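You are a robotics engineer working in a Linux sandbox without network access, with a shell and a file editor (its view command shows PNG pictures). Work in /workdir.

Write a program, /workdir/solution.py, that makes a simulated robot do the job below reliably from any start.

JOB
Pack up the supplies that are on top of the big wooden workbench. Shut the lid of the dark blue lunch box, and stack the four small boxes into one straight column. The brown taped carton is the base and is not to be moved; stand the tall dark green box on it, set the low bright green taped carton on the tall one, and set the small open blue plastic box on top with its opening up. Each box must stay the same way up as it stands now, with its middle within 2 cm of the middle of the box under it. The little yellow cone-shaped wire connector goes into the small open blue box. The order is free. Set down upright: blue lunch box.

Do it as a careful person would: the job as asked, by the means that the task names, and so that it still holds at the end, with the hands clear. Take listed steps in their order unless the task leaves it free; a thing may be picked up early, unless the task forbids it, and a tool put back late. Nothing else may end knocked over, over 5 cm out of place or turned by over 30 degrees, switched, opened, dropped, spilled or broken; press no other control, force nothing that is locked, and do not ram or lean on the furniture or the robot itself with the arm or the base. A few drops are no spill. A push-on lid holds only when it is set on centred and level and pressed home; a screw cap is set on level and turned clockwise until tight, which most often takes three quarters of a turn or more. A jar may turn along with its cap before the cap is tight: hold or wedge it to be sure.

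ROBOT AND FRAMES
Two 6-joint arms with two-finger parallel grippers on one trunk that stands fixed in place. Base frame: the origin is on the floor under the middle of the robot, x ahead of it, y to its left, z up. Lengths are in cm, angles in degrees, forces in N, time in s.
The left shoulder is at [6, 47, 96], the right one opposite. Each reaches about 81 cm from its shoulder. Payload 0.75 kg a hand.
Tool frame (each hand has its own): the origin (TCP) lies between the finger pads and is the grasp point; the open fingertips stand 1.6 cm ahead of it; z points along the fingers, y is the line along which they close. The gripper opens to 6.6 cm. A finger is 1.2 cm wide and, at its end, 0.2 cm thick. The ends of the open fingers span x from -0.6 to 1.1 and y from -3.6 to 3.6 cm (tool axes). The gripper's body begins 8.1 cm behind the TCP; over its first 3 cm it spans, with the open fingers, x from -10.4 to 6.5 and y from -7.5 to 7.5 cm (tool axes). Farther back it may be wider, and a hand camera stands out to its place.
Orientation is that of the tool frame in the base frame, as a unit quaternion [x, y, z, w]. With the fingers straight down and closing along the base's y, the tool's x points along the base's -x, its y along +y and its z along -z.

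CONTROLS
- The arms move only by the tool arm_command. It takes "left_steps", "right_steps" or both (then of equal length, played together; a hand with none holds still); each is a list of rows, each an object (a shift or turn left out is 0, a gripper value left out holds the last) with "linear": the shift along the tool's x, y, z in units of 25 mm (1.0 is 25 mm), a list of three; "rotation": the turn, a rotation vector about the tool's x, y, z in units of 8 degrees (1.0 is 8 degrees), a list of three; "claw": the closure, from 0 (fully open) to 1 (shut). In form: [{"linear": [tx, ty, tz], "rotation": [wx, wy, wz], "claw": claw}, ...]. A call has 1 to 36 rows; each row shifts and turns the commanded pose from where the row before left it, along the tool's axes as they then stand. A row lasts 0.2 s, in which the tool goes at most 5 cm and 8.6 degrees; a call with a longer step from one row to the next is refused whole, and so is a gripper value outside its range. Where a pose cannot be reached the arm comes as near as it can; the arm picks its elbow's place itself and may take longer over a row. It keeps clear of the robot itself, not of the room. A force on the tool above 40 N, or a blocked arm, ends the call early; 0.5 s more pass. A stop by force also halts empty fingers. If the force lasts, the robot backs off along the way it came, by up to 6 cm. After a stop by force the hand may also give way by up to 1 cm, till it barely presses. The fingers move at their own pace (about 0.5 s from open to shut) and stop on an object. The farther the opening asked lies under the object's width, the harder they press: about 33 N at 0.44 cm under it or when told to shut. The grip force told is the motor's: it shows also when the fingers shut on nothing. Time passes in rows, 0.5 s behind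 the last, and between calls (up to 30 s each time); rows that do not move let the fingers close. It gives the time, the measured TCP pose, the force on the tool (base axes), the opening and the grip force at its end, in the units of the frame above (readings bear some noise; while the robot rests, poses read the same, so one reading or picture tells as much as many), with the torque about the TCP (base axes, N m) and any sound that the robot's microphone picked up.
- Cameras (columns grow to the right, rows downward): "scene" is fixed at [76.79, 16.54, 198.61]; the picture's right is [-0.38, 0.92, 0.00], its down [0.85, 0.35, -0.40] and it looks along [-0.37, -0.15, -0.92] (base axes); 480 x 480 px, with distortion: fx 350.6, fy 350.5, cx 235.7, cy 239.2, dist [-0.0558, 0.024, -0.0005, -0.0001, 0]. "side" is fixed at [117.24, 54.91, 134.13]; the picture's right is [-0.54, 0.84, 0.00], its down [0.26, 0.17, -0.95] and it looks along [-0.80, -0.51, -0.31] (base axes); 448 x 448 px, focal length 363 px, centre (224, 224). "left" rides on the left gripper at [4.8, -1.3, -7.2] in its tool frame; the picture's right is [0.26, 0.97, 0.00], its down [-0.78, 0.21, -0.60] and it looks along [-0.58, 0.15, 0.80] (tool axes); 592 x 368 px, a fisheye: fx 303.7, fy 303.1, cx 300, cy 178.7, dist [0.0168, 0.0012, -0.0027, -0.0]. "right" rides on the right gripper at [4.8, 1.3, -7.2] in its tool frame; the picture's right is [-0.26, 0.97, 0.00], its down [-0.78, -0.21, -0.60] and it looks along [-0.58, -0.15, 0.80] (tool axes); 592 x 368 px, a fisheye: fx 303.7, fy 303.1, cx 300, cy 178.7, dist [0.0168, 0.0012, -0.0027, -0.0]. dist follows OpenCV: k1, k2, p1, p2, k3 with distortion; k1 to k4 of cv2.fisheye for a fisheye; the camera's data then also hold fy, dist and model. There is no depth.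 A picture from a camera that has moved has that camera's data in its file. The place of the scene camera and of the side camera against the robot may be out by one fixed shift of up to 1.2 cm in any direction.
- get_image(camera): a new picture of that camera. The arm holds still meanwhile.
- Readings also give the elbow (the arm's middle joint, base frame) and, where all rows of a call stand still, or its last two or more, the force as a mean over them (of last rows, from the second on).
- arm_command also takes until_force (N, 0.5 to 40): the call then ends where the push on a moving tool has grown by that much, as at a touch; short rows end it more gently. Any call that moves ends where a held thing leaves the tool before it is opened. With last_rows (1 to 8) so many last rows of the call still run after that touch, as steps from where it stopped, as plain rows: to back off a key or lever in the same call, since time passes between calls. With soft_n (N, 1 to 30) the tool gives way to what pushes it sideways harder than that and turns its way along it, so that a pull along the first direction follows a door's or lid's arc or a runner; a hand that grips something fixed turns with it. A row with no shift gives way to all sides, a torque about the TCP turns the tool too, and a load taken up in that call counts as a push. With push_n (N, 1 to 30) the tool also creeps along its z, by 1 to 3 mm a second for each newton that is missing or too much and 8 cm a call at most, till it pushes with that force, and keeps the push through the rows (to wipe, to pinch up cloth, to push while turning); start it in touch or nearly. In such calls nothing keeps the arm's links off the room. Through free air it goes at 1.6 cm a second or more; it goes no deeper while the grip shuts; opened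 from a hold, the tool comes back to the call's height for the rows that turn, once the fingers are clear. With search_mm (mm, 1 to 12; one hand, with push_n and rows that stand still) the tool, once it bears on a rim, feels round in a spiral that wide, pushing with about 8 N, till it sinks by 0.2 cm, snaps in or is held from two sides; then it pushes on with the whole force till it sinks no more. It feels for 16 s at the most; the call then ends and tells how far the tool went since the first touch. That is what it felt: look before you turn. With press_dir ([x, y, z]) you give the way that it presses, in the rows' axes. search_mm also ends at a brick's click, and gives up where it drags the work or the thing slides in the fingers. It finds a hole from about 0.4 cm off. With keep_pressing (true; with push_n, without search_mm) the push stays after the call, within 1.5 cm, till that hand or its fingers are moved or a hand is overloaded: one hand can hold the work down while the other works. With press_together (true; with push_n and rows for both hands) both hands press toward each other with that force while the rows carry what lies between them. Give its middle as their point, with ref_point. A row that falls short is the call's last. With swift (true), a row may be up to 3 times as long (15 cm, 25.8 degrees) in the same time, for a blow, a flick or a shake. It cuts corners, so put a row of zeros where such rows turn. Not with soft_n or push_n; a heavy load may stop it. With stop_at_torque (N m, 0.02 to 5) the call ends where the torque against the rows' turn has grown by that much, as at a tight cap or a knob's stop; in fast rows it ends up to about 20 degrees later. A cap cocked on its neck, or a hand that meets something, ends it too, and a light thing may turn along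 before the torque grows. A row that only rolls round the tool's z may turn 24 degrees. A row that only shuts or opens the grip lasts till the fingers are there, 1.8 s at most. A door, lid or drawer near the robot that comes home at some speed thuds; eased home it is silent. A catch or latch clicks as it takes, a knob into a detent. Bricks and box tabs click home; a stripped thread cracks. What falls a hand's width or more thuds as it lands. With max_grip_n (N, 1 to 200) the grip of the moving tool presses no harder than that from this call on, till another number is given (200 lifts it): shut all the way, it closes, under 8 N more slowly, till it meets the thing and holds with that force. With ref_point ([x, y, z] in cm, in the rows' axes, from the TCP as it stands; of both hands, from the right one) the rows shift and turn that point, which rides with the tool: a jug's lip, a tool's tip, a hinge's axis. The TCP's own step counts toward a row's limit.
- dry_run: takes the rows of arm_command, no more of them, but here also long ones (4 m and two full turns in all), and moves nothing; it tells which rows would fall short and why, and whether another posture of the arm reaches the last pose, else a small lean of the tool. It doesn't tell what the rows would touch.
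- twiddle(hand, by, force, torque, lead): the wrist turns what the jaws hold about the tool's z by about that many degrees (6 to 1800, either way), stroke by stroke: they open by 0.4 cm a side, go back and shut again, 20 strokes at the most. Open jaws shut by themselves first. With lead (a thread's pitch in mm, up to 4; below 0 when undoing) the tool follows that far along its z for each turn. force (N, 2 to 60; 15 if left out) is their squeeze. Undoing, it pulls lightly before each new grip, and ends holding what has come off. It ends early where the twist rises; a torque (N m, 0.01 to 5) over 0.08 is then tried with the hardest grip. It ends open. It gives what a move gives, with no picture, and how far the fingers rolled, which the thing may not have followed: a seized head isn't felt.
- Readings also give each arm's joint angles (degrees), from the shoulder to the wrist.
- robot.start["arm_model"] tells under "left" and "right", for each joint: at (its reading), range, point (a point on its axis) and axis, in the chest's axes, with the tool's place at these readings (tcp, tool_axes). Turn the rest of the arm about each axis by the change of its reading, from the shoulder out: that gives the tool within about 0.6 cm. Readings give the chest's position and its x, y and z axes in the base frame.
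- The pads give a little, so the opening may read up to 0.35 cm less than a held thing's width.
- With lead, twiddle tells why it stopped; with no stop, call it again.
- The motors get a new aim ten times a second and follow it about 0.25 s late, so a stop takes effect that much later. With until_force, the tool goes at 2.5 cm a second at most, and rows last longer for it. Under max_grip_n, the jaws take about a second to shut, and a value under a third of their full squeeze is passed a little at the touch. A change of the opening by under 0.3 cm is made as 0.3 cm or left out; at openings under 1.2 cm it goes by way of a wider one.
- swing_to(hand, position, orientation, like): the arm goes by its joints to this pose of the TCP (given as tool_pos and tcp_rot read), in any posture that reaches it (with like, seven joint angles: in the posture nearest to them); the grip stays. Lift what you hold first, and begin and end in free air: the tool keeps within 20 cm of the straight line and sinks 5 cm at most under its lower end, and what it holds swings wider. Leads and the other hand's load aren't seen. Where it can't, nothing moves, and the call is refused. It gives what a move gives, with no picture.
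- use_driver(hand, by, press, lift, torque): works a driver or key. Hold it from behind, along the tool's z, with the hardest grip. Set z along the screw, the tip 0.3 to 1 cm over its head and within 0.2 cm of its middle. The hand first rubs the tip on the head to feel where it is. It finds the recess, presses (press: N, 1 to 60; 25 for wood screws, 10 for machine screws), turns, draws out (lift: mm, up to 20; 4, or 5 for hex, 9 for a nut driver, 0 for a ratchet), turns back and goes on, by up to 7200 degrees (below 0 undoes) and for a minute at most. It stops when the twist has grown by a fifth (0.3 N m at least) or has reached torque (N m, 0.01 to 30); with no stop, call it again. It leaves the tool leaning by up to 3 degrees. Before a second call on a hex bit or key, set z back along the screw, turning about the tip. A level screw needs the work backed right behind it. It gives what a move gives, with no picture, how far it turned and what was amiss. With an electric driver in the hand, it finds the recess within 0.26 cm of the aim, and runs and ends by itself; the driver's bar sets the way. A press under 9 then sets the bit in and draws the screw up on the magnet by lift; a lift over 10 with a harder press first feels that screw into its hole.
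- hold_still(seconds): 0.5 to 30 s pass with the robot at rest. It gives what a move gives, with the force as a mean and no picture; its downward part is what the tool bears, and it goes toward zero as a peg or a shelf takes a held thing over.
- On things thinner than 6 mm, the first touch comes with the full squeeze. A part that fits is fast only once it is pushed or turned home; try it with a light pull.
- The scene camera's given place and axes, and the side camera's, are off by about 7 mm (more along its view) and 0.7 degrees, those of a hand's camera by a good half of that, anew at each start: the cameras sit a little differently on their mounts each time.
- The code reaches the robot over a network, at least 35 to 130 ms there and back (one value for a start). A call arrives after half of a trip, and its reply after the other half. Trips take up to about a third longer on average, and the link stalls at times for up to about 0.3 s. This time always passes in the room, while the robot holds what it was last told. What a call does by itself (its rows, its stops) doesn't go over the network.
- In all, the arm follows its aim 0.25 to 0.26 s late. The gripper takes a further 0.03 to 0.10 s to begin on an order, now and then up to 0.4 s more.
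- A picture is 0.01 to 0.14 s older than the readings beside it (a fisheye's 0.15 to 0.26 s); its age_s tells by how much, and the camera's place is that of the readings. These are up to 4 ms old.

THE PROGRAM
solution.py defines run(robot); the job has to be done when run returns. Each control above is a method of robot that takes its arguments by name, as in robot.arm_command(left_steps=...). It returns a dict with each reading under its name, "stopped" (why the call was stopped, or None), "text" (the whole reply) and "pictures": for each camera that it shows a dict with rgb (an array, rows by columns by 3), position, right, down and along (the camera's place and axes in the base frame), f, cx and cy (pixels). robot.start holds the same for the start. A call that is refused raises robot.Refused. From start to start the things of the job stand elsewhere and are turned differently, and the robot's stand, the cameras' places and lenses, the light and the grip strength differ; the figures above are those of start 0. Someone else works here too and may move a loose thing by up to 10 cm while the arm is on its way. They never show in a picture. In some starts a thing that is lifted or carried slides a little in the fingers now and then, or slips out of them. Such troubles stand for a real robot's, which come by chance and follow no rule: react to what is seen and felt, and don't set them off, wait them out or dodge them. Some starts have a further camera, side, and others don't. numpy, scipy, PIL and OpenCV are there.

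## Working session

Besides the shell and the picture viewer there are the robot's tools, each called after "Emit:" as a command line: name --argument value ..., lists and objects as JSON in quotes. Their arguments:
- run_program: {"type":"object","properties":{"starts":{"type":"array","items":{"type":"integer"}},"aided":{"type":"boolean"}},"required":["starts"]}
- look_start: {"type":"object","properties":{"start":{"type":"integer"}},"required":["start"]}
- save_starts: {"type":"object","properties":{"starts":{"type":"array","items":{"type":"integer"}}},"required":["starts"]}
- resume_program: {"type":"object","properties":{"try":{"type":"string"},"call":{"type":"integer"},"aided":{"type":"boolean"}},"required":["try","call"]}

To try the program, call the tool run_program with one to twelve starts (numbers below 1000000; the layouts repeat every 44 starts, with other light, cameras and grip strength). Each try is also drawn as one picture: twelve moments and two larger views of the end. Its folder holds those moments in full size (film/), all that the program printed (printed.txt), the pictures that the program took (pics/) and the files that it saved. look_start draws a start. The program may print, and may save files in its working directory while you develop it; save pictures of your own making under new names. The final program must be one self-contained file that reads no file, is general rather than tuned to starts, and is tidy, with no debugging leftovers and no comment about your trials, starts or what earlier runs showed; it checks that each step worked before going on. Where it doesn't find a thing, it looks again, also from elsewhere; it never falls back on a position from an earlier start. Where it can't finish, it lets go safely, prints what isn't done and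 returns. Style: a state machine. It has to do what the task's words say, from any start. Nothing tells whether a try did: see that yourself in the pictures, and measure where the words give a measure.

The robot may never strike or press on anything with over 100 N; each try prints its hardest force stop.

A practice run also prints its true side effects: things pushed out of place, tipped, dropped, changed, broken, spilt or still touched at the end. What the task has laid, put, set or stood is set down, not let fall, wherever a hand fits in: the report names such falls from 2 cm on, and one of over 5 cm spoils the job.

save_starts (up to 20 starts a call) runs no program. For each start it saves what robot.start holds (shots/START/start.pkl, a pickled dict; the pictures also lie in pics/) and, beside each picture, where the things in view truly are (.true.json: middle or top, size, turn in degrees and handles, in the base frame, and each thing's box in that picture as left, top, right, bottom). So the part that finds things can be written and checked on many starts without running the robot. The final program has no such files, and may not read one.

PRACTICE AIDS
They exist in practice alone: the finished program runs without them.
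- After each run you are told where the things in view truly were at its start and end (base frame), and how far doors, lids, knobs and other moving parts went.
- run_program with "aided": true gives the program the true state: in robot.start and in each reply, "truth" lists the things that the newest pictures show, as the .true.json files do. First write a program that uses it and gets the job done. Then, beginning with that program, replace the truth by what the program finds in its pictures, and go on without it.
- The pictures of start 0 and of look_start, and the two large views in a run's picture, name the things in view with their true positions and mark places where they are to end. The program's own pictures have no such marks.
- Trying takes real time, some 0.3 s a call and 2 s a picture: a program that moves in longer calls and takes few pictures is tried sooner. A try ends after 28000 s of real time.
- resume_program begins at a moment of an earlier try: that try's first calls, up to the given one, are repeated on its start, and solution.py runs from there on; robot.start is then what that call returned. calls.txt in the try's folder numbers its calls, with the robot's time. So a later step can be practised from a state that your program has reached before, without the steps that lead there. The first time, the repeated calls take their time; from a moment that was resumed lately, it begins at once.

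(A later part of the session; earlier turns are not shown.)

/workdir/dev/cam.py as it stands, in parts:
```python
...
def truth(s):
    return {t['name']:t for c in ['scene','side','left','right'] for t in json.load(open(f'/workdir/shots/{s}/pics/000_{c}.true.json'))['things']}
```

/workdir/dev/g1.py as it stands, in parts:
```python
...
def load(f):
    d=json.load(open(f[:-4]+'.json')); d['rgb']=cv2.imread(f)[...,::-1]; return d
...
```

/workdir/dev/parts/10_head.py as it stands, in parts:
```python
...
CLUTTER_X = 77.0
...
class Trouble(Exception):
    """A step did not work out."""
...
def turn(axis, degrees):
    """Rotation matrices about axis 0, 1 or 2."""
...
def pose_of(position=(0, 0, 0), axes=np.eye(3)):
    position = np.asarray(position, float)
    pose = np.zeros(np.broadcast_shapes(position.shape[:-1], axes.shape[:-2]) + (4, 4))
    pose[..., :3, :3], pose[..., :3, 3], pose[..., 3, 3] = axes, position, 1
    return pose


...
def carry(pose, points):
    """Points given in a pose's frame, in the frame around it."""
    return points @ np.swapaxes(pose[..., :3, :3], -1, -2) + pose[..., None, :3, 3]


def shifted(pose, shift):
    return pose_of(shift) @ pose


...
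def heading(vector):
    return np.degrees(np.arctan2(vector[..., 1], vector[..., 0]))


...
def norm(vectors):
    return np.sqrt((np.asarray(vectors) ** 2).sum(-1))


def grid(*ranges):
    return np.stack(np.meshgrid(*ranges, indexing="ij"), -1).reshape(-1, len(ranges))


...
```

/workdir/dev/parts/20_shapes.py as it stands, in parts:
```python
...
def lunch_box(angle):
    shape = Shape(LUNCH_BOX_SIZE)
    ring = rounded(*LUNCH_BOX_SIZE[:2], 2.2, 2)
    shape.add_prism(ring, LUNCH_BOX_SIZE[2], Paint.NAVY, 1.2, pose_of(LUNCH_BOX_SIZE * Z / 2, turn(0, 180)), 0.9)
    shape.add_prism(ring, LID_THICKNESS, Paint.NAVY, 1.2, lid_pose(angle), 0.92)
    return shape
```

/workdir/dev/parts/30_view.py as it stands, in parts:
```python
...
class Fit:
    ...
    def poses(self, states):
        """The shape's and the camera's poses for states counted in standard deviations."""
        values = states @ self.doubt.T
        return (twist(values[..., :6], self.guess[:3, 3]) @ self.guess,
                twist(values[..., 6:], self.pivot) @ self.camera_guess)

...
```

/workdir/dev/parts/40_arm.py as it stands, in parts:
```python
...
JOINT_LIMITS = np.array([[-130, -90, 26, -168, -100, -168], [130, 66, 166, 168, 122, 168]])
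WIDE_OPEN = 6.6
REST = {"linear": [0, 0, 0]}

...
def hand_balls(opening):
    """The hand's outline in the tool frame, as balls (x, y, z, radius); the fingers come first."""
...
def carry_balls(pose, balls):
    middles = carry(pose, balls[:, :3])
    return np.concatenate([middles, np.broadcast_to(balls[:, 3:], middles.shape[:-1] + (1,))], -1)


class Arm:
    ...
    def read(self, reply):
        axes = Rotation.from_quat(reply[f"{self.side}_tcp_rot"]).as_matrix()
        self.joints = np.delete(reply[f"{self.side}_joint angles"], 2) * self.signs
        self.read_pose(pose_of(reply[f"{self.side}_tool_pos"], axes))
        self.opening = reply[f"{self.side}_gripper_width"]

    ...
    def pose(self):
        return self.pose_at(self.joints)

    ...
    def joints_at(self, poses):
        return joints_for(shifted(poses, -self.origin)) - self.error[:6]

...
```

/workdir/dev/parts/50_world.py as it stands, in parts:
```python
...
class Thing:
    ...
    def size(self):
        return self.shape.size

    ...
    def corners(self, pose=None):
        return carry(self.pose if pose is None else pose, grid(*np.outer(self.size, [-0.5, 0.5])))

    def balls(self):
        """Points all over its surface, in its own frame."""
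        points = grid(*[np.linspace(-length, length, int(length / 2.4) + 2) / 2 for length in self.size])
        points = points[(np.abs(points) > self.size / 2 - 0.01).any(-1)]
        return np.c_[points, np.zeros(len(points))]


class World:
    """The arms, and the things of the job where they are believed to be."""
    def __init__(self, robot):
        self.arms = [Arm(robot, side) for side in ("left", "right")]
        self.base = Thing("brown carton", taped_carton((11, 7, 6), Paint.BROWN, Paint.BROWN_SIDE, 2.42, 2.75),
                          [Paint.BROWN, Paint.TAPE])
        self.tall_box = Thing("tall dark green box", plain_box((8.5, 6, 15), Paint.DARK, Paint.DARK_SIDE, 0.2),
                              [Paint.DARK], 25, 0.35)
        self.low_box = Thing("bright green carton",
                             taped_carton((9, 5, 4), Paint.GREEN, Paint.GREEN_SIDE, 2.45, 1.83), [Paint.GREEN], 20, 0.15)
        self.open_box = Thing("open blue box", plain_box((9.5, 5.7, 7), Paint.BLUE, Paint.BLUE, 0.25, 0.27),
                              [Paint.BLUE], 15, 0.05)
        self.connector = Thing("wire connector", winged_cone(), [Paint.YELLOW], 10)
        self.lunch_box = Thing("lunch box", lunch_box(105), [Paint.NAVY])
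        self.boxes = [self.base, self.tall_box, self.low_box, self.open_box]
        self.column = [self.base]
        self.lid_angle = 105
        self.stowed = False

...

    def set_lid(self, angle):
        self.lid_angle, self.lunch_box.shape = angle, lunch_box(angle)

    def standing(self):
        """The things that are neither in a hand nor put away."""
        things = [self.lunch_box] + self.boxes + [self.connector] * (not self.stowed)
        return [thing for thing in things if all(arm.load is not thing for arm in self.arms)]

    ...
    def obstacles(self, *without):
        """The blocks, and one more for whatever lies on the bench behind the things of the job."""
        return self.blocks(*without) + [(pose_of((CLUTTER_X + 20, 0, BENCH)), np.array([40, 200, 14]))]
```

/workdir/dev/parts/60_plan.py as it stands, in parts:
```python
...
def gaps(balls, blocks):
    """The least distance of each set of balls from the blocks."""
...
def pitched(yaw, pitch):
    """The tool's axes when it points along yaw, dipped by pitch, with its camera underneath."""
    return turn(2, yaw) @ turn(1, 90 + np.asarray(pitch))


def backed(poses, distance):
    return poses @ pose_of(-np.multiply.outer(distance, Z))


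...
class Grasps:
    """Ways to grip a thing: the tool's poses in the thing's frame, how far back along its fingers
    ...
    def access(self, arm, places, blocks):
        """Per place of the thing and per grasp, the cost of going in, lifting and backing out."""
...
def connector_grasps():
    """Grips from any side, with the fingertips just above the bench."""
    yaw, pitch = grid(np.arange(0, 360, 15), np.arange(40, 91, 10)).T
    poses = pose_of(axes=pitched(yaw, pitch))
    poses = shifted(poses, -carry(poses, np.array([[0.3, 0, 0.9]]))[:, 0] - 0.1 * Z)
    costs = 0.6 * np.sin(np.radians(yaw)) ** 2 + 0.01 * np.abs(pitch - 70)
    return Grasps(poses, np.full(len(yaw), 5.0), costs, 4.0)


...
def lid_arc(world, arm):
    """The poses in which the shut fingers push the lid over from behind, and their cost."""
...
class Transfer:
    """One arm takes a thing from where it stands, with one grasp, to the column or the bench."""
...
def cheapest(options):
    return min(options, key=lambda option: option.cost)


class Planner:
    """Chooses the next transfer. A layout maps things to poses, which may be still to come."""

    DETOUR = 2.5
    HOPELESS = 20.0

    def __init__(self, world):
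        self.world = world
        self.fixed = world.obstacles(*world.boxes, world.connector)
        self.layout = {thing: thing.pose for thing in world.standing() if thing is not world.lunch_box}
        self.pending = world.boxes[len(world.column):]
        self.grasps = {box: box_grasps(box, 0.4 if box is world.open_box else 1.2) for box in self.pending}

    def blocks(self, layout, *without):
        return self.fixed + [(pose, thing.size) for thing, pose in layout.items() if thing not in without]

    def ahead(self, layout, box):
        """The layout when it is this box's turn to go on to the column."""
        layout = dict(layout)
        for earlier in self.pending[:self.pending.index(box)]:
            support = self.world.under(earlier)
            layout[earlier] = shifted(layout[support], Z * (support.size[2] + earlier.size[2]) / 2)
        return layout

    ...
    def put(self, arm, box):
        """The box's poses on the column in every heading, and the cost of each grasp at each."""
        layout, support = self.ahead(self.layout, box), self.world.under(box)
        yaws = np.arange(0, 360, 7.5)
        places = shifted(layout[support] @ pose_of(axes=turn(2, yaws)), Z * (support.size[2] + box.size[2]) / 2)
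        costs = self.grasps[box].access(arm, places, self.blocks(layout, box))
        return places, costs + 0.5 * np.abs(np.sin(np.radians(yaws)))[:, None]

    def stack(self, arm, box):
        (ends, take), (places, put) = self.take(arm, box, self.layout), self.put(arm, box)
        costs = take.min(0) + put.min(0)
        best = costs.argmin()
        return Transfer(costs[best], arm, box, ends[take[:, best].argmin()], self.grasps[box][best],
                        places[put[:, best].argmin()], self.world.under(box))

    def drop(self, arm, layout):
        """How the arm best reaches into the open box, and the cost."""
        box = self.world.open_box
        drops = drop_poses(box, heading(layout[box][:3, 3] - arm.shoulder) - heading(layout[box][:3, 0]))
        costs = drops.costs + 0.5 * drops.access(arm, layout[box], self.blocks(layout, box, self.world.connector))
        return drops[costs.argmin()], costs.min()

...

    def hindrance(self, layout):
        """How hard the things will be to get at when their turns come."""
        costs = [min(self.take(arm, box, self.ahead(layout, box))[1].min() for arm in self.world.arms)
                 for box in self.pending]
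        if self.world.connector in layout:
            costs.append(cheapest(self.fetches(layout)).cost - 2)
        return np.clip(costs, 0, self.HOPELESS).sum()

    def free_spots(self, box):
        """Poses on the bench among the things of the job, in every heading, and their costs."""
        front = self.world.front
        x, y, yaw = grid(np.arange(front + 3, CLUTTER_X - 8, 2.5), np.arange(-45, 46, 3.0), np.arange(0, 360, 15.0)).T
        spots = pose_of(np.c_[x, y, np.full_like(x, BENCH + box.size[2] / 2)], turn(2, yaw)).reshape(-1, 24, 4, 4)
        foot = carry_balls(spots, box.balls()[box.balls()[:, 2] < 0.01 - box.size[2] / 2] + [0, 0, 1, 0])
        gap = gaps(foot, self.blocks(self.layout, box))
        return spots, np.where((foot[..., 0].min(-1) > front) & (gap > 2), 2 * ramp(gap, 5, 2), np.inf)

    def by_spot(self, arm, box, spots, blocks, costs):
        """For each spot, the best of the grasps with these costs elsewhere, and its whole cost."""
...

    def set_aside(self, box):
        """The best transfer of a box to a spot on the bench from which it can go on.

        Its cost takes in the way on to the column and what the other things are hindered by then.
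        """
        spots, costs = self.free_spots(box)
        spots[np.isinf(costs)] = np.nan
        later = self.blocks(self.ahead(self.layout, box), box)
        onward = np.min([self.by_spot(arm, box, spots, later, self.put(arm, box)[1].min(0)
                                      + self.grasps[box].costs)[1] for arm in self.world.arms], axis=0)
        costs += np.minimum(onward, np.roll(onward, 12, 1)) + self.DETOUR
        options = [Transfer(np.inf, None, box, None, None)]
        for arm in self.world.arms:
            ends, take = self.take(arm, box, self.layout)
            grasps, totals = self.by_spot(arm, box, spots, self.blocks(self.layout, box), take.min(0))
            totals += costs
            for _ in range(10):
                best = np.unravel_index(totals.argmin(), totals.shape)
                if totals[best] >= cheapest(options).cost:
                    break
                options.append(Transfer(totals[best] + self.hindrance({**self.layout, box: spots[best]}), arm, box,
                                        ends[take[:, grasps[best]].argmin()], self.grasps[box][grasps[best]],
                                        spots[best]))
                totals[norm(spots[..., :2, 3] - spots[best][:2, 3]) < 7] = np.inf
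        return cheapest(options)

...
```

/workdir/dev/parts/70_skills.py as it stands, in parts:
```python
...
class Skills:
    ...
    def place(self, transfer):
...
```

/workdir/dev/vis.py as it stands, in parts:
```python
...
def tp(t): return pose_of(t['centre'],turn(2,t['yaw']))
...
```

```bash
cd /workdir/dev; python3 - <<'E'
p='parts/60_plan.py'; s=open(p).read()
a=s.index('    def hindrance(self'); b=s.index('    def free_spots')
s=s[:a]+'''    def hindrances(self, layout):
        """How hard each thing will be to get at when its turn comes."""
        costs = {box: min(self.take(arm, box, self.ahead(layout, box))[1].min() for arm in self.world.arms)
                 for box in self.pending}
        if self.world.connector in layout:
            costs[self.world.connector] = max(cheapest(self.fetches(layout)).cost - 2, 0)
        return {thing: min(cost, self.HOPELESS) for thing, cost in costs.items()}

'''+s[b:]
a=s.index('    def set_aside(self')
s=s[:a]+'''    def set_aside(self, box, limit=np.inf):
        """The best transfer of a box to a spot on the bench from which it can go on, or None.

        Its cost takes in the way on to the column and what the other things are hindered by then.
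        """
        spots, costs = self.free_spots(box)
        spots[np.isinf(costs)] = np.nan
        later = self.blocks(self.ahead(self.layout, box), box)
        onward = np.min([self.by_spot(arm, box, spots, later, self.put(arm, box)[1].min(0)
                                      + self.grasps[box].costs)[1] for arm in self.world.arms], axis=0)
        costs += np.minimum(onward, np.roll(onward, 12, 1)) + self.DETOUR
        transfer = None
        for arm in self.world.arms:
            ends, take = self.take(arm, box, self.layout)
            grasps, totals = self.by_spot(arm, box, spots, self.blocks(self.layout, box), take.min(0))
            totals += costs
            for _ in range(10):
                best = np.unravel_index(totals.argmin(), totals.shape)
                if totals[best] >= limit:
                    break
                hindrances = self.hindrances({**self.layout, box: spots[best]})
                cost = totals[best] + sum(hindrances.values()) - hindrances[box]
                if cost < limit:
                    limit, end = cost, ends[take[:, grasps[best]].argmin()]
                    transfer = Transfer(cost, arm, box, end, self.grasps[box][grasps[best]], spots[best])
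                totals[norm(spots[..., :2, 3] - spots[best][:2, 3]) < 7] = np.inf
        return transfer

    def next_transfer(self):
        """The connector or the next box, unless it pays to move some box on the bench first."""
        arms, first = self.world.arms, self.pending[0]
        fetches = self.fetches(self.layout) if self.world.connector in self.layout else []
        fetch_now = fetches and fetches[0].cost < cheapest(fetches).cost + 0.5
        if fetch_now and fetches[0].cost < 2 + self.DETOUR:
            return fetches[0]
        direct = cheapest(self.stack(arm, first) for arm in arms)
        hindrances = self.hindrances(self.layout)
        transfer, gain = fetches[0] if fetch_now else direct, 0
        for box in self.pending:
            least = min((self.put(arm, box)[1] + self.grasps[box].costs).min() for arm in arms)
            own = min(direct.cost, 2 * self.HOPELESS) if box is first else least + hindrances[box]
            cost = own + sum(hindrances.values()) - hindrances[box]
            detour = self.set_aside(box, cost - gain) if cost - gain > least + self.DETOUR else None
            if detour:
                transfer, gain = detour, cost - detour.cost
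        if np.isinf(transfer.cost):
            raise Trouble(f"no arm can take the {first.name} to the column")
        return transfer


'''
s=s.replace("    poses = shifted(poses, -carry(poses, np.array([[0.3, 0, 0.9]]))[:, 0] - 0.1 * Z)","    poses = shifted(poses, -poses[:, :3, :3] @ (FINGERTIP - 0.7 * Z) - 0.1 * Z)")
s=s.replace('''        x, y, yaw = grid(np.arange(front + 3, CLUTTER_X - 8, 2.5), np.arange(-45, 46, 3.0), np.arange(0, 360, 15.0)).T
''','''        x, y, yaw = grid(np.arange(front + 3, CLUTTER_X - 8, 2.5), np.arange(-45, 46, 3.0),
                         np.arange(0, 360, 15.0)).T
''')
open(p,'w').write(s)
p='parts/40_arm.py'; s=open(p).read()
s=s.replace("WIDE_OPEN = 6.6\n","WIDE_OPEN, RELEASE_OPENING = 6.6, 2.6\nFINGERTIP = np.array([0.3, 0, 1.6])\n")
open(p,'w').write(s)
p='parts/50_world.py'; s=open(p).read()
s=s.replace("        self.column = [self.base]\n","        self.front = np.inf\n")
s=s.replace('''    def set_lid(''','''    def under(self, box):
        return self.boxes[self.boxes.index(box) - 1]

    def offset(self, box):
        """How far a box is from where it belongs on the one under it."""
        support = self.under(box)
        return box.middle - support.middle - Z * (support.size[2] + box.size[2]) / 2

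    @property
    def column(self):
        """The boxes that stand well on one another, from the base up."""
        def stands_well(box):
            return box in self.standing() and box.pose is not None and norm(self.offset(box)) < 1.4

        return [self.base, *itertools.takewhile(stands_well, self.boxes[1:])]

    def set_lid(''')
open(p,'w').write(s)
E
cat > c3.py <<'E'
from vis import *
np.set_printoptions(linewidth=200,suppress=True,precision=2)
NAMES={'base':'box of cabinet screws','tall_box':'screw box','low_box':'box of brads','open_box':'wall box','connector':'wire connector'}
def mkworld(s):
    class R: start=pickle.load(open(f'/workdir/shots/{s}/start.pkl','rb'))
    w=World(R); T=truth(s)
    for k,n in NAMES.items(): getattr(w,k).pose=tp(T[n])
    pv=T['lunch box lid']['pivot']; w.lunch_box.pose=pose_of((pv[0]+7.1,pv[1],92.15))
    for a in w.arms: a.joints=a.aim=a.home.copy()
    w.front=min(t.corners()[:,0].min() for t in w.standing())-.5
    return w
def desc(t):
    g=t.grasp; P=g.poses; q=t.arm.joints_at(t.start@P); s='%s%s p%2.0f u%.1f q%.0f'%(t.thing.name.split()[0][0].upper(),t.arm.side[0],np.degrees(np.arcsin(-P[2,2])),-P[0,3],q[2])
    if t.place is not None: s+='>%.0f'%t.arm.joints_at(t.place@P)[2]+('' if t.support else '@%s%+.0f'%(t.place[:2,3].round().astype(int),heading(t.place[:3,0])))
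    return s
def simulate(w):
    out=[]
    try:
        for k in range(10):
            if len(w.column)==4: break
            p=Planner(w); t=p.next_transfer()
            if t.thing is w.connector:
                d,c=p.drop(t.arm,p.layout); out.append(desc(t)[:6]+' tip%.1f c%.1f'%(carry(d.poses,FINGERTIP[None])[0,2]+3.2,t.cost)); w.stowed=True
            else: out.append(desc(t)+(' c%.1f'%t.cost if t.support else '')); t.thing.pose=t.place
    except Trouble as e: out.append('!!! '+str(e))
    if not w.stowed: out.append('NOT STOWED')
    return ' | '.join(out)
if __name__=='__main__':
  for s in (range(int(sys.argv[1]),int(sys.argv[2])) if len(sys.argv)==3 else map(int,sys.argv[1].split(','))):
    w=mkworld(s); t0=time.time(); lc=min(lid_arc(w,a)[1] for a in w.arms); w.set_lid(0)
    print('%2d'%s,'L%.1f'%lc,simulate(w),'%.0fs'%(time.time()-t0),flush=True)
E
export OMP_NUM_THREADS=1; (python3 c3.py 0 22 > /tmp/a.txt 2>&1 &  python3 c3.py 22 44 > /tmp/b.txt 2>&1; wait); cat /tmp/a.txt /tmp/b.txt | cut -c1-260
```

```text
 0 L0.1 Wl p70 tip1.7 c4.9 | Tr p12 u0.0 q114>60 c0.0 | Bl p32 u0.0 q57>75@[47  0]-90 | Br p28 u3.6 q83>51 c3.7 | Ol p24 u0.0 q116>92@[47  9]-90 | Or p12 u3.9 q70>57 c1.4 21s
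 1 L0.1 Tr p12 u0.0 q58>79 c0.3 | Bl p28 u2.4 q120>61 c3.0 | Wl p40 tip1.7 c5.1 | Ol p24 u1.3 q120>63 c0.3 31s
 2 L0.1 Ol p40 u0.0 q94>123@[48 42]-45 | Wl p70 tip1.7 c4.3 | Tr p16 u0.0 q90>64 c0.4 | Bl p32 u0.0 q81>61 c1.6 | Ol p24 u1.3 q131>62 c0.1 20s
 3 L0.1 Wl p90 tip1.7 c4.0 | Tr p12 u0.0 q81>71 c0.0 | Bl p28 u2.4 q79>44 c4.0 | Ol p12 u3.9 q126>57 c1.4 5s
 4 L0.1 Wl p40 tip3.2 c9.7 | Tr p24 u0.0 q58>92 c0.1 | Bl p32 u0.0 q60>64@[51  6]+15 | Br p28 u0.0 q54>78 c1.4 | Ol p28 u0.0 q94>65@[51  6]+15 | Or p24 u1.3 q60>75 c0.1 22s
 5 L0.1 Ol p40 u0.0 q90>107@[57 36]+15 | Wl p70 tip1.7 c4.3 | Tr p12 u1.1 q63>53 c1.2 | !!! no arm can take the bright green carton to the column 15s
 6 L0.2 Wl p70 tip1.7 c4.6 | Tr p20 u0.0 q125>73 c0.0 | Br p28 u1.2 q48>56 c2.1 | Ol p24 u0.0 q113>80@[47  0]-90 | Or p24 u1.3 q82>61 c0.4 15s
 7 L0.1 Wl p70 tip1.7 c4.6 | Tr p12 u0.0 q93>62 c0.0 | Bl p28 u3.6 q112>46 c4.6 | Ol p12 u3.9 q130>53 c1.8 17s
 8 L0.0 Wl p40 tip2.2 c7.2 | Tr p16 u0.0 q106>67 c0.3 | Bl p28 u1.2 q92>57 c1.9 | Ol p12 u1.3 q111>62 c0.5 16s
 9 L0.1 Ol p24 u0.0 q98>122@[53 39]-45 | Wl p70 tip1.7 c4.2 | Tr p12 u1.1 q88>56 c0.6 | Bl p28 u3.6 q107>43 c5.4 | Ol p12 u3.9 q129>50 c2.1 15s
10 L0.1 Ol p40 u0.0 q83>97@[62 45]-30 | Wl p90 tip1.7 c4.9 | Tr p12 u1.1 q89>54 c1.0 | Bl p28 u3.6 q94>47 c4.4 | Ol p12 u3.9 q115>54 c1.6 10s
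11 L0.1 Wl p90 tip1.7 c3.7 | Tr p12 u2.2 q90>49 c1.7 | Bl p32 u2.4 q93>58 c3.4 | Ol p24 u1.3 q124>62 c0.3 2s
12 L0.1 Wl p80 tip2.2 c6.0 | Tr p12 u1.1 q53>60 c1.0 | Bl p28 u3.6 q106>46 c4.7 | Ol p12 u3.9 q119>53 c1.8 9s
13 L0.0 Wl p90 tip1.7 c4.3 | Tr p12 u1.1 q76>59 c0.5 | Bl p32 u2.4 q88>53 c4.2 | Ol p12 u1.3 q119>59 c0.6 6s
14 L0.1 Wl p70 tip1.7 c4.6 | Tr p12 u0.0 q75>58 c0.1 | Bl p36 u0.0 q98>75@[46  0]-90 | Br p28 u3.6 q86>46 c4.2 | Ol p36 u0.0 q117>85@[46  6]-90 | Or p12 u3.9 q80>53 c1.8 24s
15 L0.2 Wl p40 tip1.7 c4.5 | Tr p28 u0.0 q86>67 c0.0 | Bl p36 u0.0 q63>87@[46  6]-90 | Br p28 u1.2 q69>59 c1.4 | Ol p40 u0.0 q127>65@[46 -3]-90 | Or p16 u1.3 q90>59 c0.5 10s
16 L0.0 Wl p40 tip1.7 c4.7 | Tr p12 u0.0 q115>57 c0.1 | !!! no arm can take the bright green carton to the column 7s
17 L0.2 Tr p12 u0.0 q99>65 c0.1 | Bl p60 u2.4 q82>59@[49  3]-90 | Wl p70 tip1.7 c4.9 | Br p28 u1.2 q67>52 c2.1 | Ol p24 u0.0 q114>62@[52  0]+0 | Or p12 u2.6 q71>62 c0.7 20s
18 L0.0 Wl p80 tip1.7 c4.3 | Tl p12 u0.0 q74>65 c0.1 | Bl p80 u2.4 q53>104@[49 42]-45 | Bl p28 u0.0 q128>57 c1.7 | Ol p16 u1.3 q130>62 c0.4 4s
19 L0.2 Wl p60 tip3.2 c10.2 | Tr p12 u0.0 q114>62 c0.1 | Br p28 u3.6 q40>54 c5.5 | Ol p24 u0.0 q92>76@[48  0]-90 | Or p12 u3.9 q86>59 c1.2 20s
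20 L0.1 Bl p60 u1.2 q47>92@[52 18]-15 | Wl p70 tip1.7 c5.3 | Tr p12 u0.0 q69>67 c0.0 | Bl p28 u0.0 q113>58 c1.8 | Ol p16 u1.3 q121>62 c0.3 20s
21 L0.2 Wl p50 tip1.7 c9.6 | Tr p20 u0.0 q83>75 c0.0 | Br p28 u1.2 q57>59 c1.5 | Ol p24 u0.0 q113>61@[52  0]+0 | Or p16 u1.3 q66>60 c0.4 15s
22 L0.0 Wl p40 tip2.2 c5.9 | Tr p12 u0.0 q61>61 c0.5 | Bl p32 u0.0 q90>56@[54  6]+15 | Br p28 u3.6 q59>47 c4.0 | Ol p24 u0.0 q108>69@[54  9]+15 | Or p12 u3.9 q55>54 c1.8 13s
23 L0.2 Ol p40 u0.0 q64>65@[51 18]+45 | Wl p90 tip2.2 c4.9 | Tr p12 u0.0 q111>60 c0.1 | Br p28 u3.6 q35>48 c7.1 | Or p12 u3.9 q54>55 c1.8 27s
24 L0.0 Wl p90 tip1.7 c3.6 | Tr p24 u0.0 q80>66 c0.0 | Bl p28 u3.6 q108>68 c7.2 | Ol p32 u0.0 q133>61 c0.8 24s
25 L0.0 Wl p70 tip1.7 c4.3 | Tr p12 u0.0 q60>62 c0.0 | Bl p32 u0.0 q108>62 c1.7 | Ol p32 u1.3 q138>58 c1.0 1s
26 L0.1 Wl p80 tip1.7 c4.3 | Tr p12 u0.0 q70>58 c0.6 | Bl p28 u3.6 q85>39 c6.6 | Ol p12 u3.9 q124>48 c2.7 3s
27 L0.1 Tr p12 u0.0 q102>86 c0.0 | Bl p28 u0.0 q98>58 c1.9 | Wl p40 tip1.7 c4.6 | Ol p20 u1.3 q136>61 c1.0 32s
28 L0.1 Wl p90 tip1.7 c3.5 | Tr p12 u0.0 q108>67 c0.2 | !!! no arm can take the bright green carton to the column 17s
29 L0.0 Wl p70 tip1.7 c4.3 | Tr p12 u3.4 q61>51 c2.5 | !!! no arm can take the bright green carton to the column 13s
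30 L0.0 Wl p90 tip1.7 c3.5 | Tr p12 u2.2 q73>47 c2.4 | Bl p28 u3.6 q113>50 c4.1 | Ol p50 u0.0 q124>73@[48  6]-90 | Ol p12 u3.9 q95>56 c1.4 8s
31 L0.2 Wl p70 tip1.7 c4.2 | Tr p12 u0.0 q112>62 c0.1 | Bl p32 u0.0 q70>62@[52  6]+15 | Br p28 u1.2 q56>59 c1.9 | Ol p28 u0.0 q120>73@[52  9]+15 | Or p16 u2.6 q54>63 c0.7 8s
32 L0.2 Wl p80 tip1.7 c4.3 | Tr p16 u0.0 q90>61 c0.3 | Bl p36 u0.0 q112>66@[50  6]+15 | Br p28 u0.0 q58>61 c1.6 | Ol p28 u0.0 q114>68@[50  6]+15 | Or p24 u1.3 q64>62 c0.2 9s
33 L0.1 Tr p12 u0.0 q89>65 c0.4 | Bl p28 u3.6 q98>43 c5.3 | Wl p40 tip1.7 c4.9 | Ol p12 u3.9 q133>51 c2.1 15s
34 L0.0 Wl p90 tip1.7 c4.3 | Tr p16 u0.0 q83>62@[52  0]+90 | Tl p12 u0.0 q64>57 c0.7 | Bl p28 u3.6 q108>41 c5.5 | Ol p12 u3.9 q129>49 c2.4 4s
35 L0.2 Ol p50 u0.0 q74>70@[49 18]+45 | Tr p12 u0.0 q79>62 c0.2 | Br p28 u1.2 q58>50 c2.3 | Wl p50 tip1.7 c5.5 | Or p12 u2.6 q54>61 c1.0 56s
36 L0.1 Wl p90 tip2.2 c4.8 | Tr p12 u0.0 q72>63 c0.3 | !!! no arm can take the bright green carton to the column 23s
37 L0.0 Wl p70 tip4.2 c11.7 | Tr p12 u0.0 q81>60 c0.1 | Bl p32 u1.2 q76>50@[57  6]+15 | Br p28 u3.6 q52>46 c4.5 | Ol p24 u1.3 q97>54@[57  6]+15 | Or p12 u3.9 q61>53 c1.8 9s
38 L0.0 Wl p90 tip2.2 c6.2 | Tl p12 u1.1 q51>61 c0.7 | Bl p28 u0.0 q105>60 c1.6 | Ol p24 u1.3 q106>62 c0.3 8s
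39 L0.2 Wl p70 tip1.7 c4.3 | Tr p12 u0.0 q86>87 c0.0 | Bl p28 u1.2 q53>59@[50  3]+15 | Br p32 u0.0 q66>59 c1.2 | Ol p32 u0.0 q126>66@[50  6]+15 | Or p24 u1.3 q64>64 c0.1 11s
40 L0.0 Wl p90 tip1.7 c3.9 | Tr p24 u0.0 q75>64 c0.0 | Bl p32 u1.2 q69>52@[55  0]+0 | Br p28 u1.2 q55>50 c2.0 | Ol p24 u0.0 q115>57@[55  6]+15 | Or p12 u2.6 q61>61 c0.8 6s
41 L0.1 Tr p12 u1.1 q53>53@[57  0]+0 | Ol p24 u0.0 q117>118@[57 39]+15 | Wl p40 tip1.7 c5.0 | Tl p12 u1.1 q53>82 c0.7 | !!! no arm can take the bright green carton to the column 23s
42 L0.0 Tr p12 u0.0 q66>66@[50  0]+0 | Wl p60 tip1.7 c4.9 | Tl p12 u0.0 q66>60 c0.3 | Bl p28 u1.2 q111>54 c2.0 | Ol p20 u2.6 q136>58 c1.1 14s
43 L0.0 Wl p90 tip1.7 c4.2 | Tr p12 u1.1 q53>72 c1.0 | Bl p28 u1.2 q88>54 c2.0 | Ol p12 u1.3 q124>59 c0.6 1s
```

```bash
cd /workdir/dev; sed -i 's/cheapest(self.fetches(layout)).cost - 2, 0)/cheapest(self.fetches(layout)).cost - self.USUAL_FETCH, 0)/; s/fetches\[0\].cost < 2 + self.DETOUR/fetches[0].cost < self.USUAL_FETCH + self.DETOUR/; s/^    HOPELESS = 20.0/    USUAL_FETCH = 4.5\n    HOPELESS = 20.0/' parts/60_plan.py; cat > c4.py <<'E'
from c3 import *
for s in map(int,sys.argv[1:]):
    w=mkworld(s); w.set_lid(0); w.stowed=True; p=Planner(w); b=w.low_box
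    print(s,b.middle,w.base.middle,{k.name[:6]:round(float(v),1) for k,v in p.hindrances(p.layout).items()})
    for a in w.arms:
        for lay in (p.layout,p.ahead(p.layout,b),{b:b.pose}):
            e,c=p.take(a,b,lay); g=p.grasps[b][c.min(0).argmin()]; print('  ',a.side,round(c.min(),1),'p%.0f'%np.degrees(np.arcsin(-g.poses[2,2])),g.poses[:3,3],a.joints_at(e[c.min(1).argmin()]@g.poses).round())
    t=p.set_aside(b); print('  ',t and (desc(t),t.cost))
E
python3 c4.py 16 28 29 36 24 5 41
```

```text
16 [60.7  3.9 92. ] [65.9 -5.5 93. ] {'tall d': 0.0, 'bright': 0.8, 'open b': 0.0}
   left 0.8 p28 [-1.2  0.   0.9] [-50.  51.  54.  66.  48. -86.]
   left 0.8 p28 [-1.2  0.   0.9] [-50.  51.  54.  66.  48. -86.]
   left 0.8 p28 [-1.2  0.   0.9] [-50.  51.  54.  66.  48. -86.]
   right inf p12 [-0.   0.   0.9] [55. nan nan nan nan nan]
   right inf p12 [-0.   0.   0.9] [55. nan nan nan nan nan]
   right inf p12 [-0.   0.   0.9] [55. nan nan nan nan nan]
   None
28 [56.9 10.2 92. ] [51.6 -0.3 93. ] {'tall d': 0.0, 'bright': 20.0, 'open b': 0.0}
   left inf p12 [-0.   0.   0.9] [-50.  41.  85. -74. -51.  53.]
   left inf p12 [-0.   0.   0.9] [-50.  41.  85. -74. -51.  53.]
   left 0.2 p32 [-0.   0.   0.9] [-47.  37.  78.  69.  42. -93.]
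   right inf p12 [-0.   0.   0.9] [61. nan nan nan nan nan]
   right inf p12 [-0.   0.   0.9] [61. nan nan nan nan nan]
   right inf p12 [-0.   0.   0.9] [61. nan nan nan nan nan]
   None
29 [58.7 24.3 92. ] [54.3 13.7 93. ] {'tall d': 0.4, 'bright': 20.0, 'open b': 0.0}
   left inf p12 [-0.   0.   0.9] [-34.  29. 108. -51. -46.  32.]
   left inf p12 [-0.   0.   0.9] [-34.  29. 108. -51. -46.  32.]
   left 0.2 p32 [-0.   0.   0.9] [ -32.   24.  101.   88.   27. -106.]
   right inf p12 [-0.   0.   0.9] [65. nan nan nan nan nan]
   right inf p12 [-0.   0.   0.9] [65. nan nan nan nan nan]
   right inf p12 [-0.   0.   0.9] [65. nan nan nan nan nan]
   None
36 [60.3  9.9 92. ] [57.5  0.8 93. ] {'tall d': 0.0, 'bright': 20.0, 'open b': 0.0}
   left inf p12 [-0.   0.   0.9] [-47.  45.  77. -76. -47.  57.]
   left inf p12 [-0.   0.   0.9] [-47.  45.  77. -76. -47.  57.]
   left 0.2 p32 [-0.   0.   0.9] [-45.  42.  69.  65.  41. -86.]
   right inf p12 [-0.   0.   0.9] [59. nan nan nan nan nan]
   right inf p12 [-0.   0.   0.9] [59. nan nan nan nan nan]
   right inf p12 [-0.   0.   0.9] [59. nan nan nan nan nan]
   None
24 [53.1 17.  92. ] [49.4  5.8 93. ] {'tall d': 0.0, 'bright': 5.8, 'open b': 0.0}
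   left 4.9 p50 [-1.2  0.   0.3] [-42.  24.  92.  42.  40. -70.]
   left 5.8 p28 [-3.6  0.   0.3] [-49.  22. 109. -88. -42.  58.]
   left 0.2 p32 [-0.   0.   0.9] [ -45.   25.  100.   82.   37. -107.]
   right inf p12 [-0.   0.   0.9] [67. nan nan nan nan nan]
   right inf p12 [-0.   0.   0.9] [67. nan nan nan nan nan]
   right inf p12 [-0.   0.   0.9] [67. nan nan nan nan nan]
   ('Bl p70 u2.4 q77>95@[49 21]+0', np.float64(9.29383819771553))
5 [69.3  9.7 92. ] [57.4  7.9 93. ] {'tall d': 0.0, 'bright': 20.0, 'open b': 0.0}
   left inf p12 [-0.   0.   0.9] [-40.  59.  48. -88. -39.  77.]
   left inf p12 [-0.   0.   0.9] [-40.  59.  48. -88. -39.  77.]
   left 1.8 p28 [-2.4  0.   0.9] [-41.  54.  48.  61.  41. -76.]
   right inf p12 [-0.   0.   0.9] [52. nan nan nan nan nan]
   right inf p12 [-0.   0.   0.9] [52. nan nan nan nan nan]
   right inf p12 [-0.   0.   0.9] [52. nan nan nan nan nan]
   None
41 [67.6 17.8 92. ] [56.7 15.6 93. ] {'tall d': 0.5, 'bright': 20.0, 'open b': 0.0}
   left inf p12 [-0.   0.   0.9] [-35.  46.  76. -66. -37.  53.]
   left inf p12 [-0.   0.   0.9] [-35.  46.  76. -66. -37.  53.]
   left 0.2 p32 [-0.   0.   0.9] [-33.  44.  66.  61.  32. -75.]
   right inf p12 [-0.   0.   0.9] [57. nan nan nan nan nan]
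   right inf p12 [-0.   0.   0.9] [57. nan nan nan nan nan]
   right inf p12 [-0.   0.   0.9] [57. nan nan nan nan nan]
   None
```

```bash
cd /workdir/dev; cat > c5.py <<'E'
from c3 import *
def rich(box,skews,backs,opening,rolls=(0,)):
    length,_,height=box.size
    pitch,back,depth,skew,roll=grid(np.r_[12:40:4,40:91:5],backs,(0.5,1.1,1.7),skews,rolls).T
    poses=pose_of(np.c_[-back,0*back,height/2-depth],pitched(skew,pitch)@turn(2,roll)); slope=np.radians(pitch)
    gates=1.8+np.minimum((length/2-back+1.8)/(np.cos(slope)+1e-6),(depth+1.8)/np.sin(slope))
    body=carry_balls(poses,hand_balls(WIDE_OPEN)[24:]); k=gaps(body,[(np.eye(4),box.size)])>1
    return Grasps(poses,gates,0.4*(back/3)**2+np.abs(skew)/20,opening)[k],np.c_[pitch,back,depth,skew,roll][k]
for s in map(int,sys.argv[1:]):
    w=mkworld(s); w.set_lid(0); w.stowed=True; b=w.low_box; out=[]
    ends=b.pose@pose_of(axes=turn(2,[0,180])); bl=w.obstacles(b,w.tall_box,w.open_box); a=w.arms[0]
    B=np.linspace(-3.6,3.6,7)
    for sk,op,ro in (([0],6.6,[0]),([0],6.0,[0]),([0],6.0,[0,180]),([-10,0,10],6.6,[0]),([-20,-10,0,10,20],6.6,[0]),([-30,-20,-10,0,10,20],6.6,[0])):
        g,par=rich(b,sk,B,op,ro); c=(g.access(a,ends,bl)+g.costs).min(0); out.append('%.1f %s'%(c.min(),par[c.argmin()].round(1).tolist() if c.min()<99 else ''))
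    print(s,'gap %.1f'%gaps(carry_balls(b.pose,b.balls()),[(w.base.pose,w.base.size)]),*out,sep=' | ')
E
python3 c5.py 16 28 29 36 24 5 41 20 23 19
```

```text
16 | gap 3.0 | 0.3 [28.0, 2.4, 0.5, 0.0, 0.0] | 0.3 [28.0, 2.4, 0.5, 0.0, 0.0] | 0.3 [28.0, 2.4, 0.5, 0.0, 0.0] | 0.3 [28.0, 2.4, 0.5, 0.0, 0.0] | 0.3 [28.0, 2.4, 0.5, 0.0, 0.0] | 0.3 [28.0, 2.4, 0.5, 0.0, 0.0]
28 | gap 1.9 | 3.6 [55.0, -2.4, 0.5, 0.0, 0.0] | 3.6 [55.0, -2.4, 0.5, 0.0, 0.0] | 3.2 [55.0, -3.6, 0.5, 0.0, 180.0] | 3.6 [55.0, -2.4, 0.5, 0.0, 0.0] | 3.6 [55.0, -2.4, 0.5, 0.0, 0.0] | 2.8 [50.0, -1.2, 0.5, -30.0, 0.0]
29 | gap 2.6 | 2.5 [70.0, -3.6, 0.5, 0.0, 0.0] | 2.5 [70.0, -3.6, 0.5, 0.0, 0.0] | 2.1 [70.0, -3.6, 0.5, 0.0, 180.0] | 1.7 [65.0, -3.6, 0.5, 10.0, 0.0] | 1.7 [65.0, -3.6, 0.5, 10.0, 0.0] | 1.7 [65.0, -3.6, 0.5, 10.0, 0.0]
36 | gap 2.4 | inf  | inf  | inf  | 7.4 [55.0, -2.4, 0.5, -10.0, 0.0] | 4.0 [32.0, 1.2, 0.5, -20.0, 0.0] | 2.2 [36.0, -1.2, 0.5, -30.0, 0.0]
24 | gap 2.3 | 1.8 [75.0, -2.4, 0.5, 0.0, 0.0] | 1.6 [75.0, -2.4, 0.5, 0.0, 0.0] | 1.4 [70.0, -3.6, 0.5, 0.0, 180.0] | 1.8 [75.0, -2.4, 0.5, 0.0, 0.0] | 1.8 [75.0, -2.4, 0.5, 0.0, 0.0] | 1.8 [75.0, -2.4, 0.5, 0.0, 0.0]
5 | gap 3.1 | inf  | inf  | inf  | inf  | inf  | inf 
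41 | gap 2.2 | 6.6 [60.0, 2.4, 0.5, 0.0, 0.0] | 6.6 [60.0, 2.4, 0.5, 0.0, 0.0] | 6.2 [60.0, 3.6, 0.5, 0.0, 180.0] | 6.6 [60.0, 2.4, 0.5, 0.0, 0.0] | 6.6 [60.0, 2.4, 0.5, 0.0, 0.0] | 6.6 [60.0, 2.4, 0.5, 0.0, 0.0]
20 | gap 4.1 | 3.2 [55.0, -0.0, 0.5, 0.0, 0.0] | 2.8 [45.0, -2.4, 0.5, 0.0, 0.0] | 2.2 [40.0, -3.6, 0.5, 0.0, 180.0] | 2.1 [50.0, -2.4, 0.5, -10.0, 0.0] | 1.3 [45.0, -2.4, 0.5, -20.0, 0.0] | 1.3 [45.0, -2.4, 0.5, -20.0, 0.0]
23 | gap 10.2 | 0.0 [28.0, -0.0, 0.5, 0.0, 0.0] | 0.0 [28.0, -0.0, 0.5, 0.0, 0.0] | 0.0 [28.0, -0.0, 0.5, 0.0, 0.0] | 0.0 [28.0, -0.0, 0.5, 0.0, 0.0] | 0.0 [28.0, -0.0, 0.5, 0.0, 0.0] | 0.0 [28.0, -0.0, 0.5, 0.0, 0.0]
19 | gap 12.2 | 0.0 [28.0, -0.0, 0.5, 0.0, 0.0] | 0.0 [28.0, -0.0, 0.5, 0.0, 0.0] | 0.0 [28.0, -0.0, 0.5, 0.0, 0.0] | 0.0 [28.0, -0.0, 0.5, 0.0, 0.0] | 0.0 [28.0, -0.0, 0.5, 0.0, 0.0] | 0.0 [28.0, -0.0, 0.5, 0.0, 0.0]
```

```bash
cd /workdir/dev; cat > c4.py <<'E'
from c3 import *
s=int(sys.argv[1]); w=mkworld(s); w.set_lid(0); w.stowed=True; p=Planner(w); b=w.low_box
for a in w.arms:
    pl,c=p.put(a,b); print(a.side,c.min())
a=w.arms[1]; g=p.grasps[b]; 
k=[i for i in range(len(g.costs)) if g.poses[i,0,3]<-3.5][:4]
rad=heading(w.base.middle-a.shoulder); place=pose_of(w.base.middle+Z*20,turn(2,rad))
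for i in k:
    T=place@g.poses[i]; print(g.poses[i,:3,3],np.degrees(np.arcsin(-g.poses[i,2,2])).round(),[a.joints_at(t)[2].round() for t in (T,shifted(T,2*Z),backed(T,g.gates[i]+1))])
E
python3 c4.py 16
```

```text
left inf
right 0.369884141031154
[-3.6  0.   0.9] 12.0 [np.float64(64.0), np.float64(60.0), np.float64(80.0)]
[-3.6  0.   0.3] 12.0 [np.float64(65.0), np.float64(61.0), np.float64(81.0)]
[-3.6  0.   0.9] 16.0 [np.float64(60.0), np.float64(56.0), np.float64(76.0)]
[-3.6  0.   0.3] 16.0 [np.float64(61.0), np.float64(57.0), np.float64(77.0)]
```

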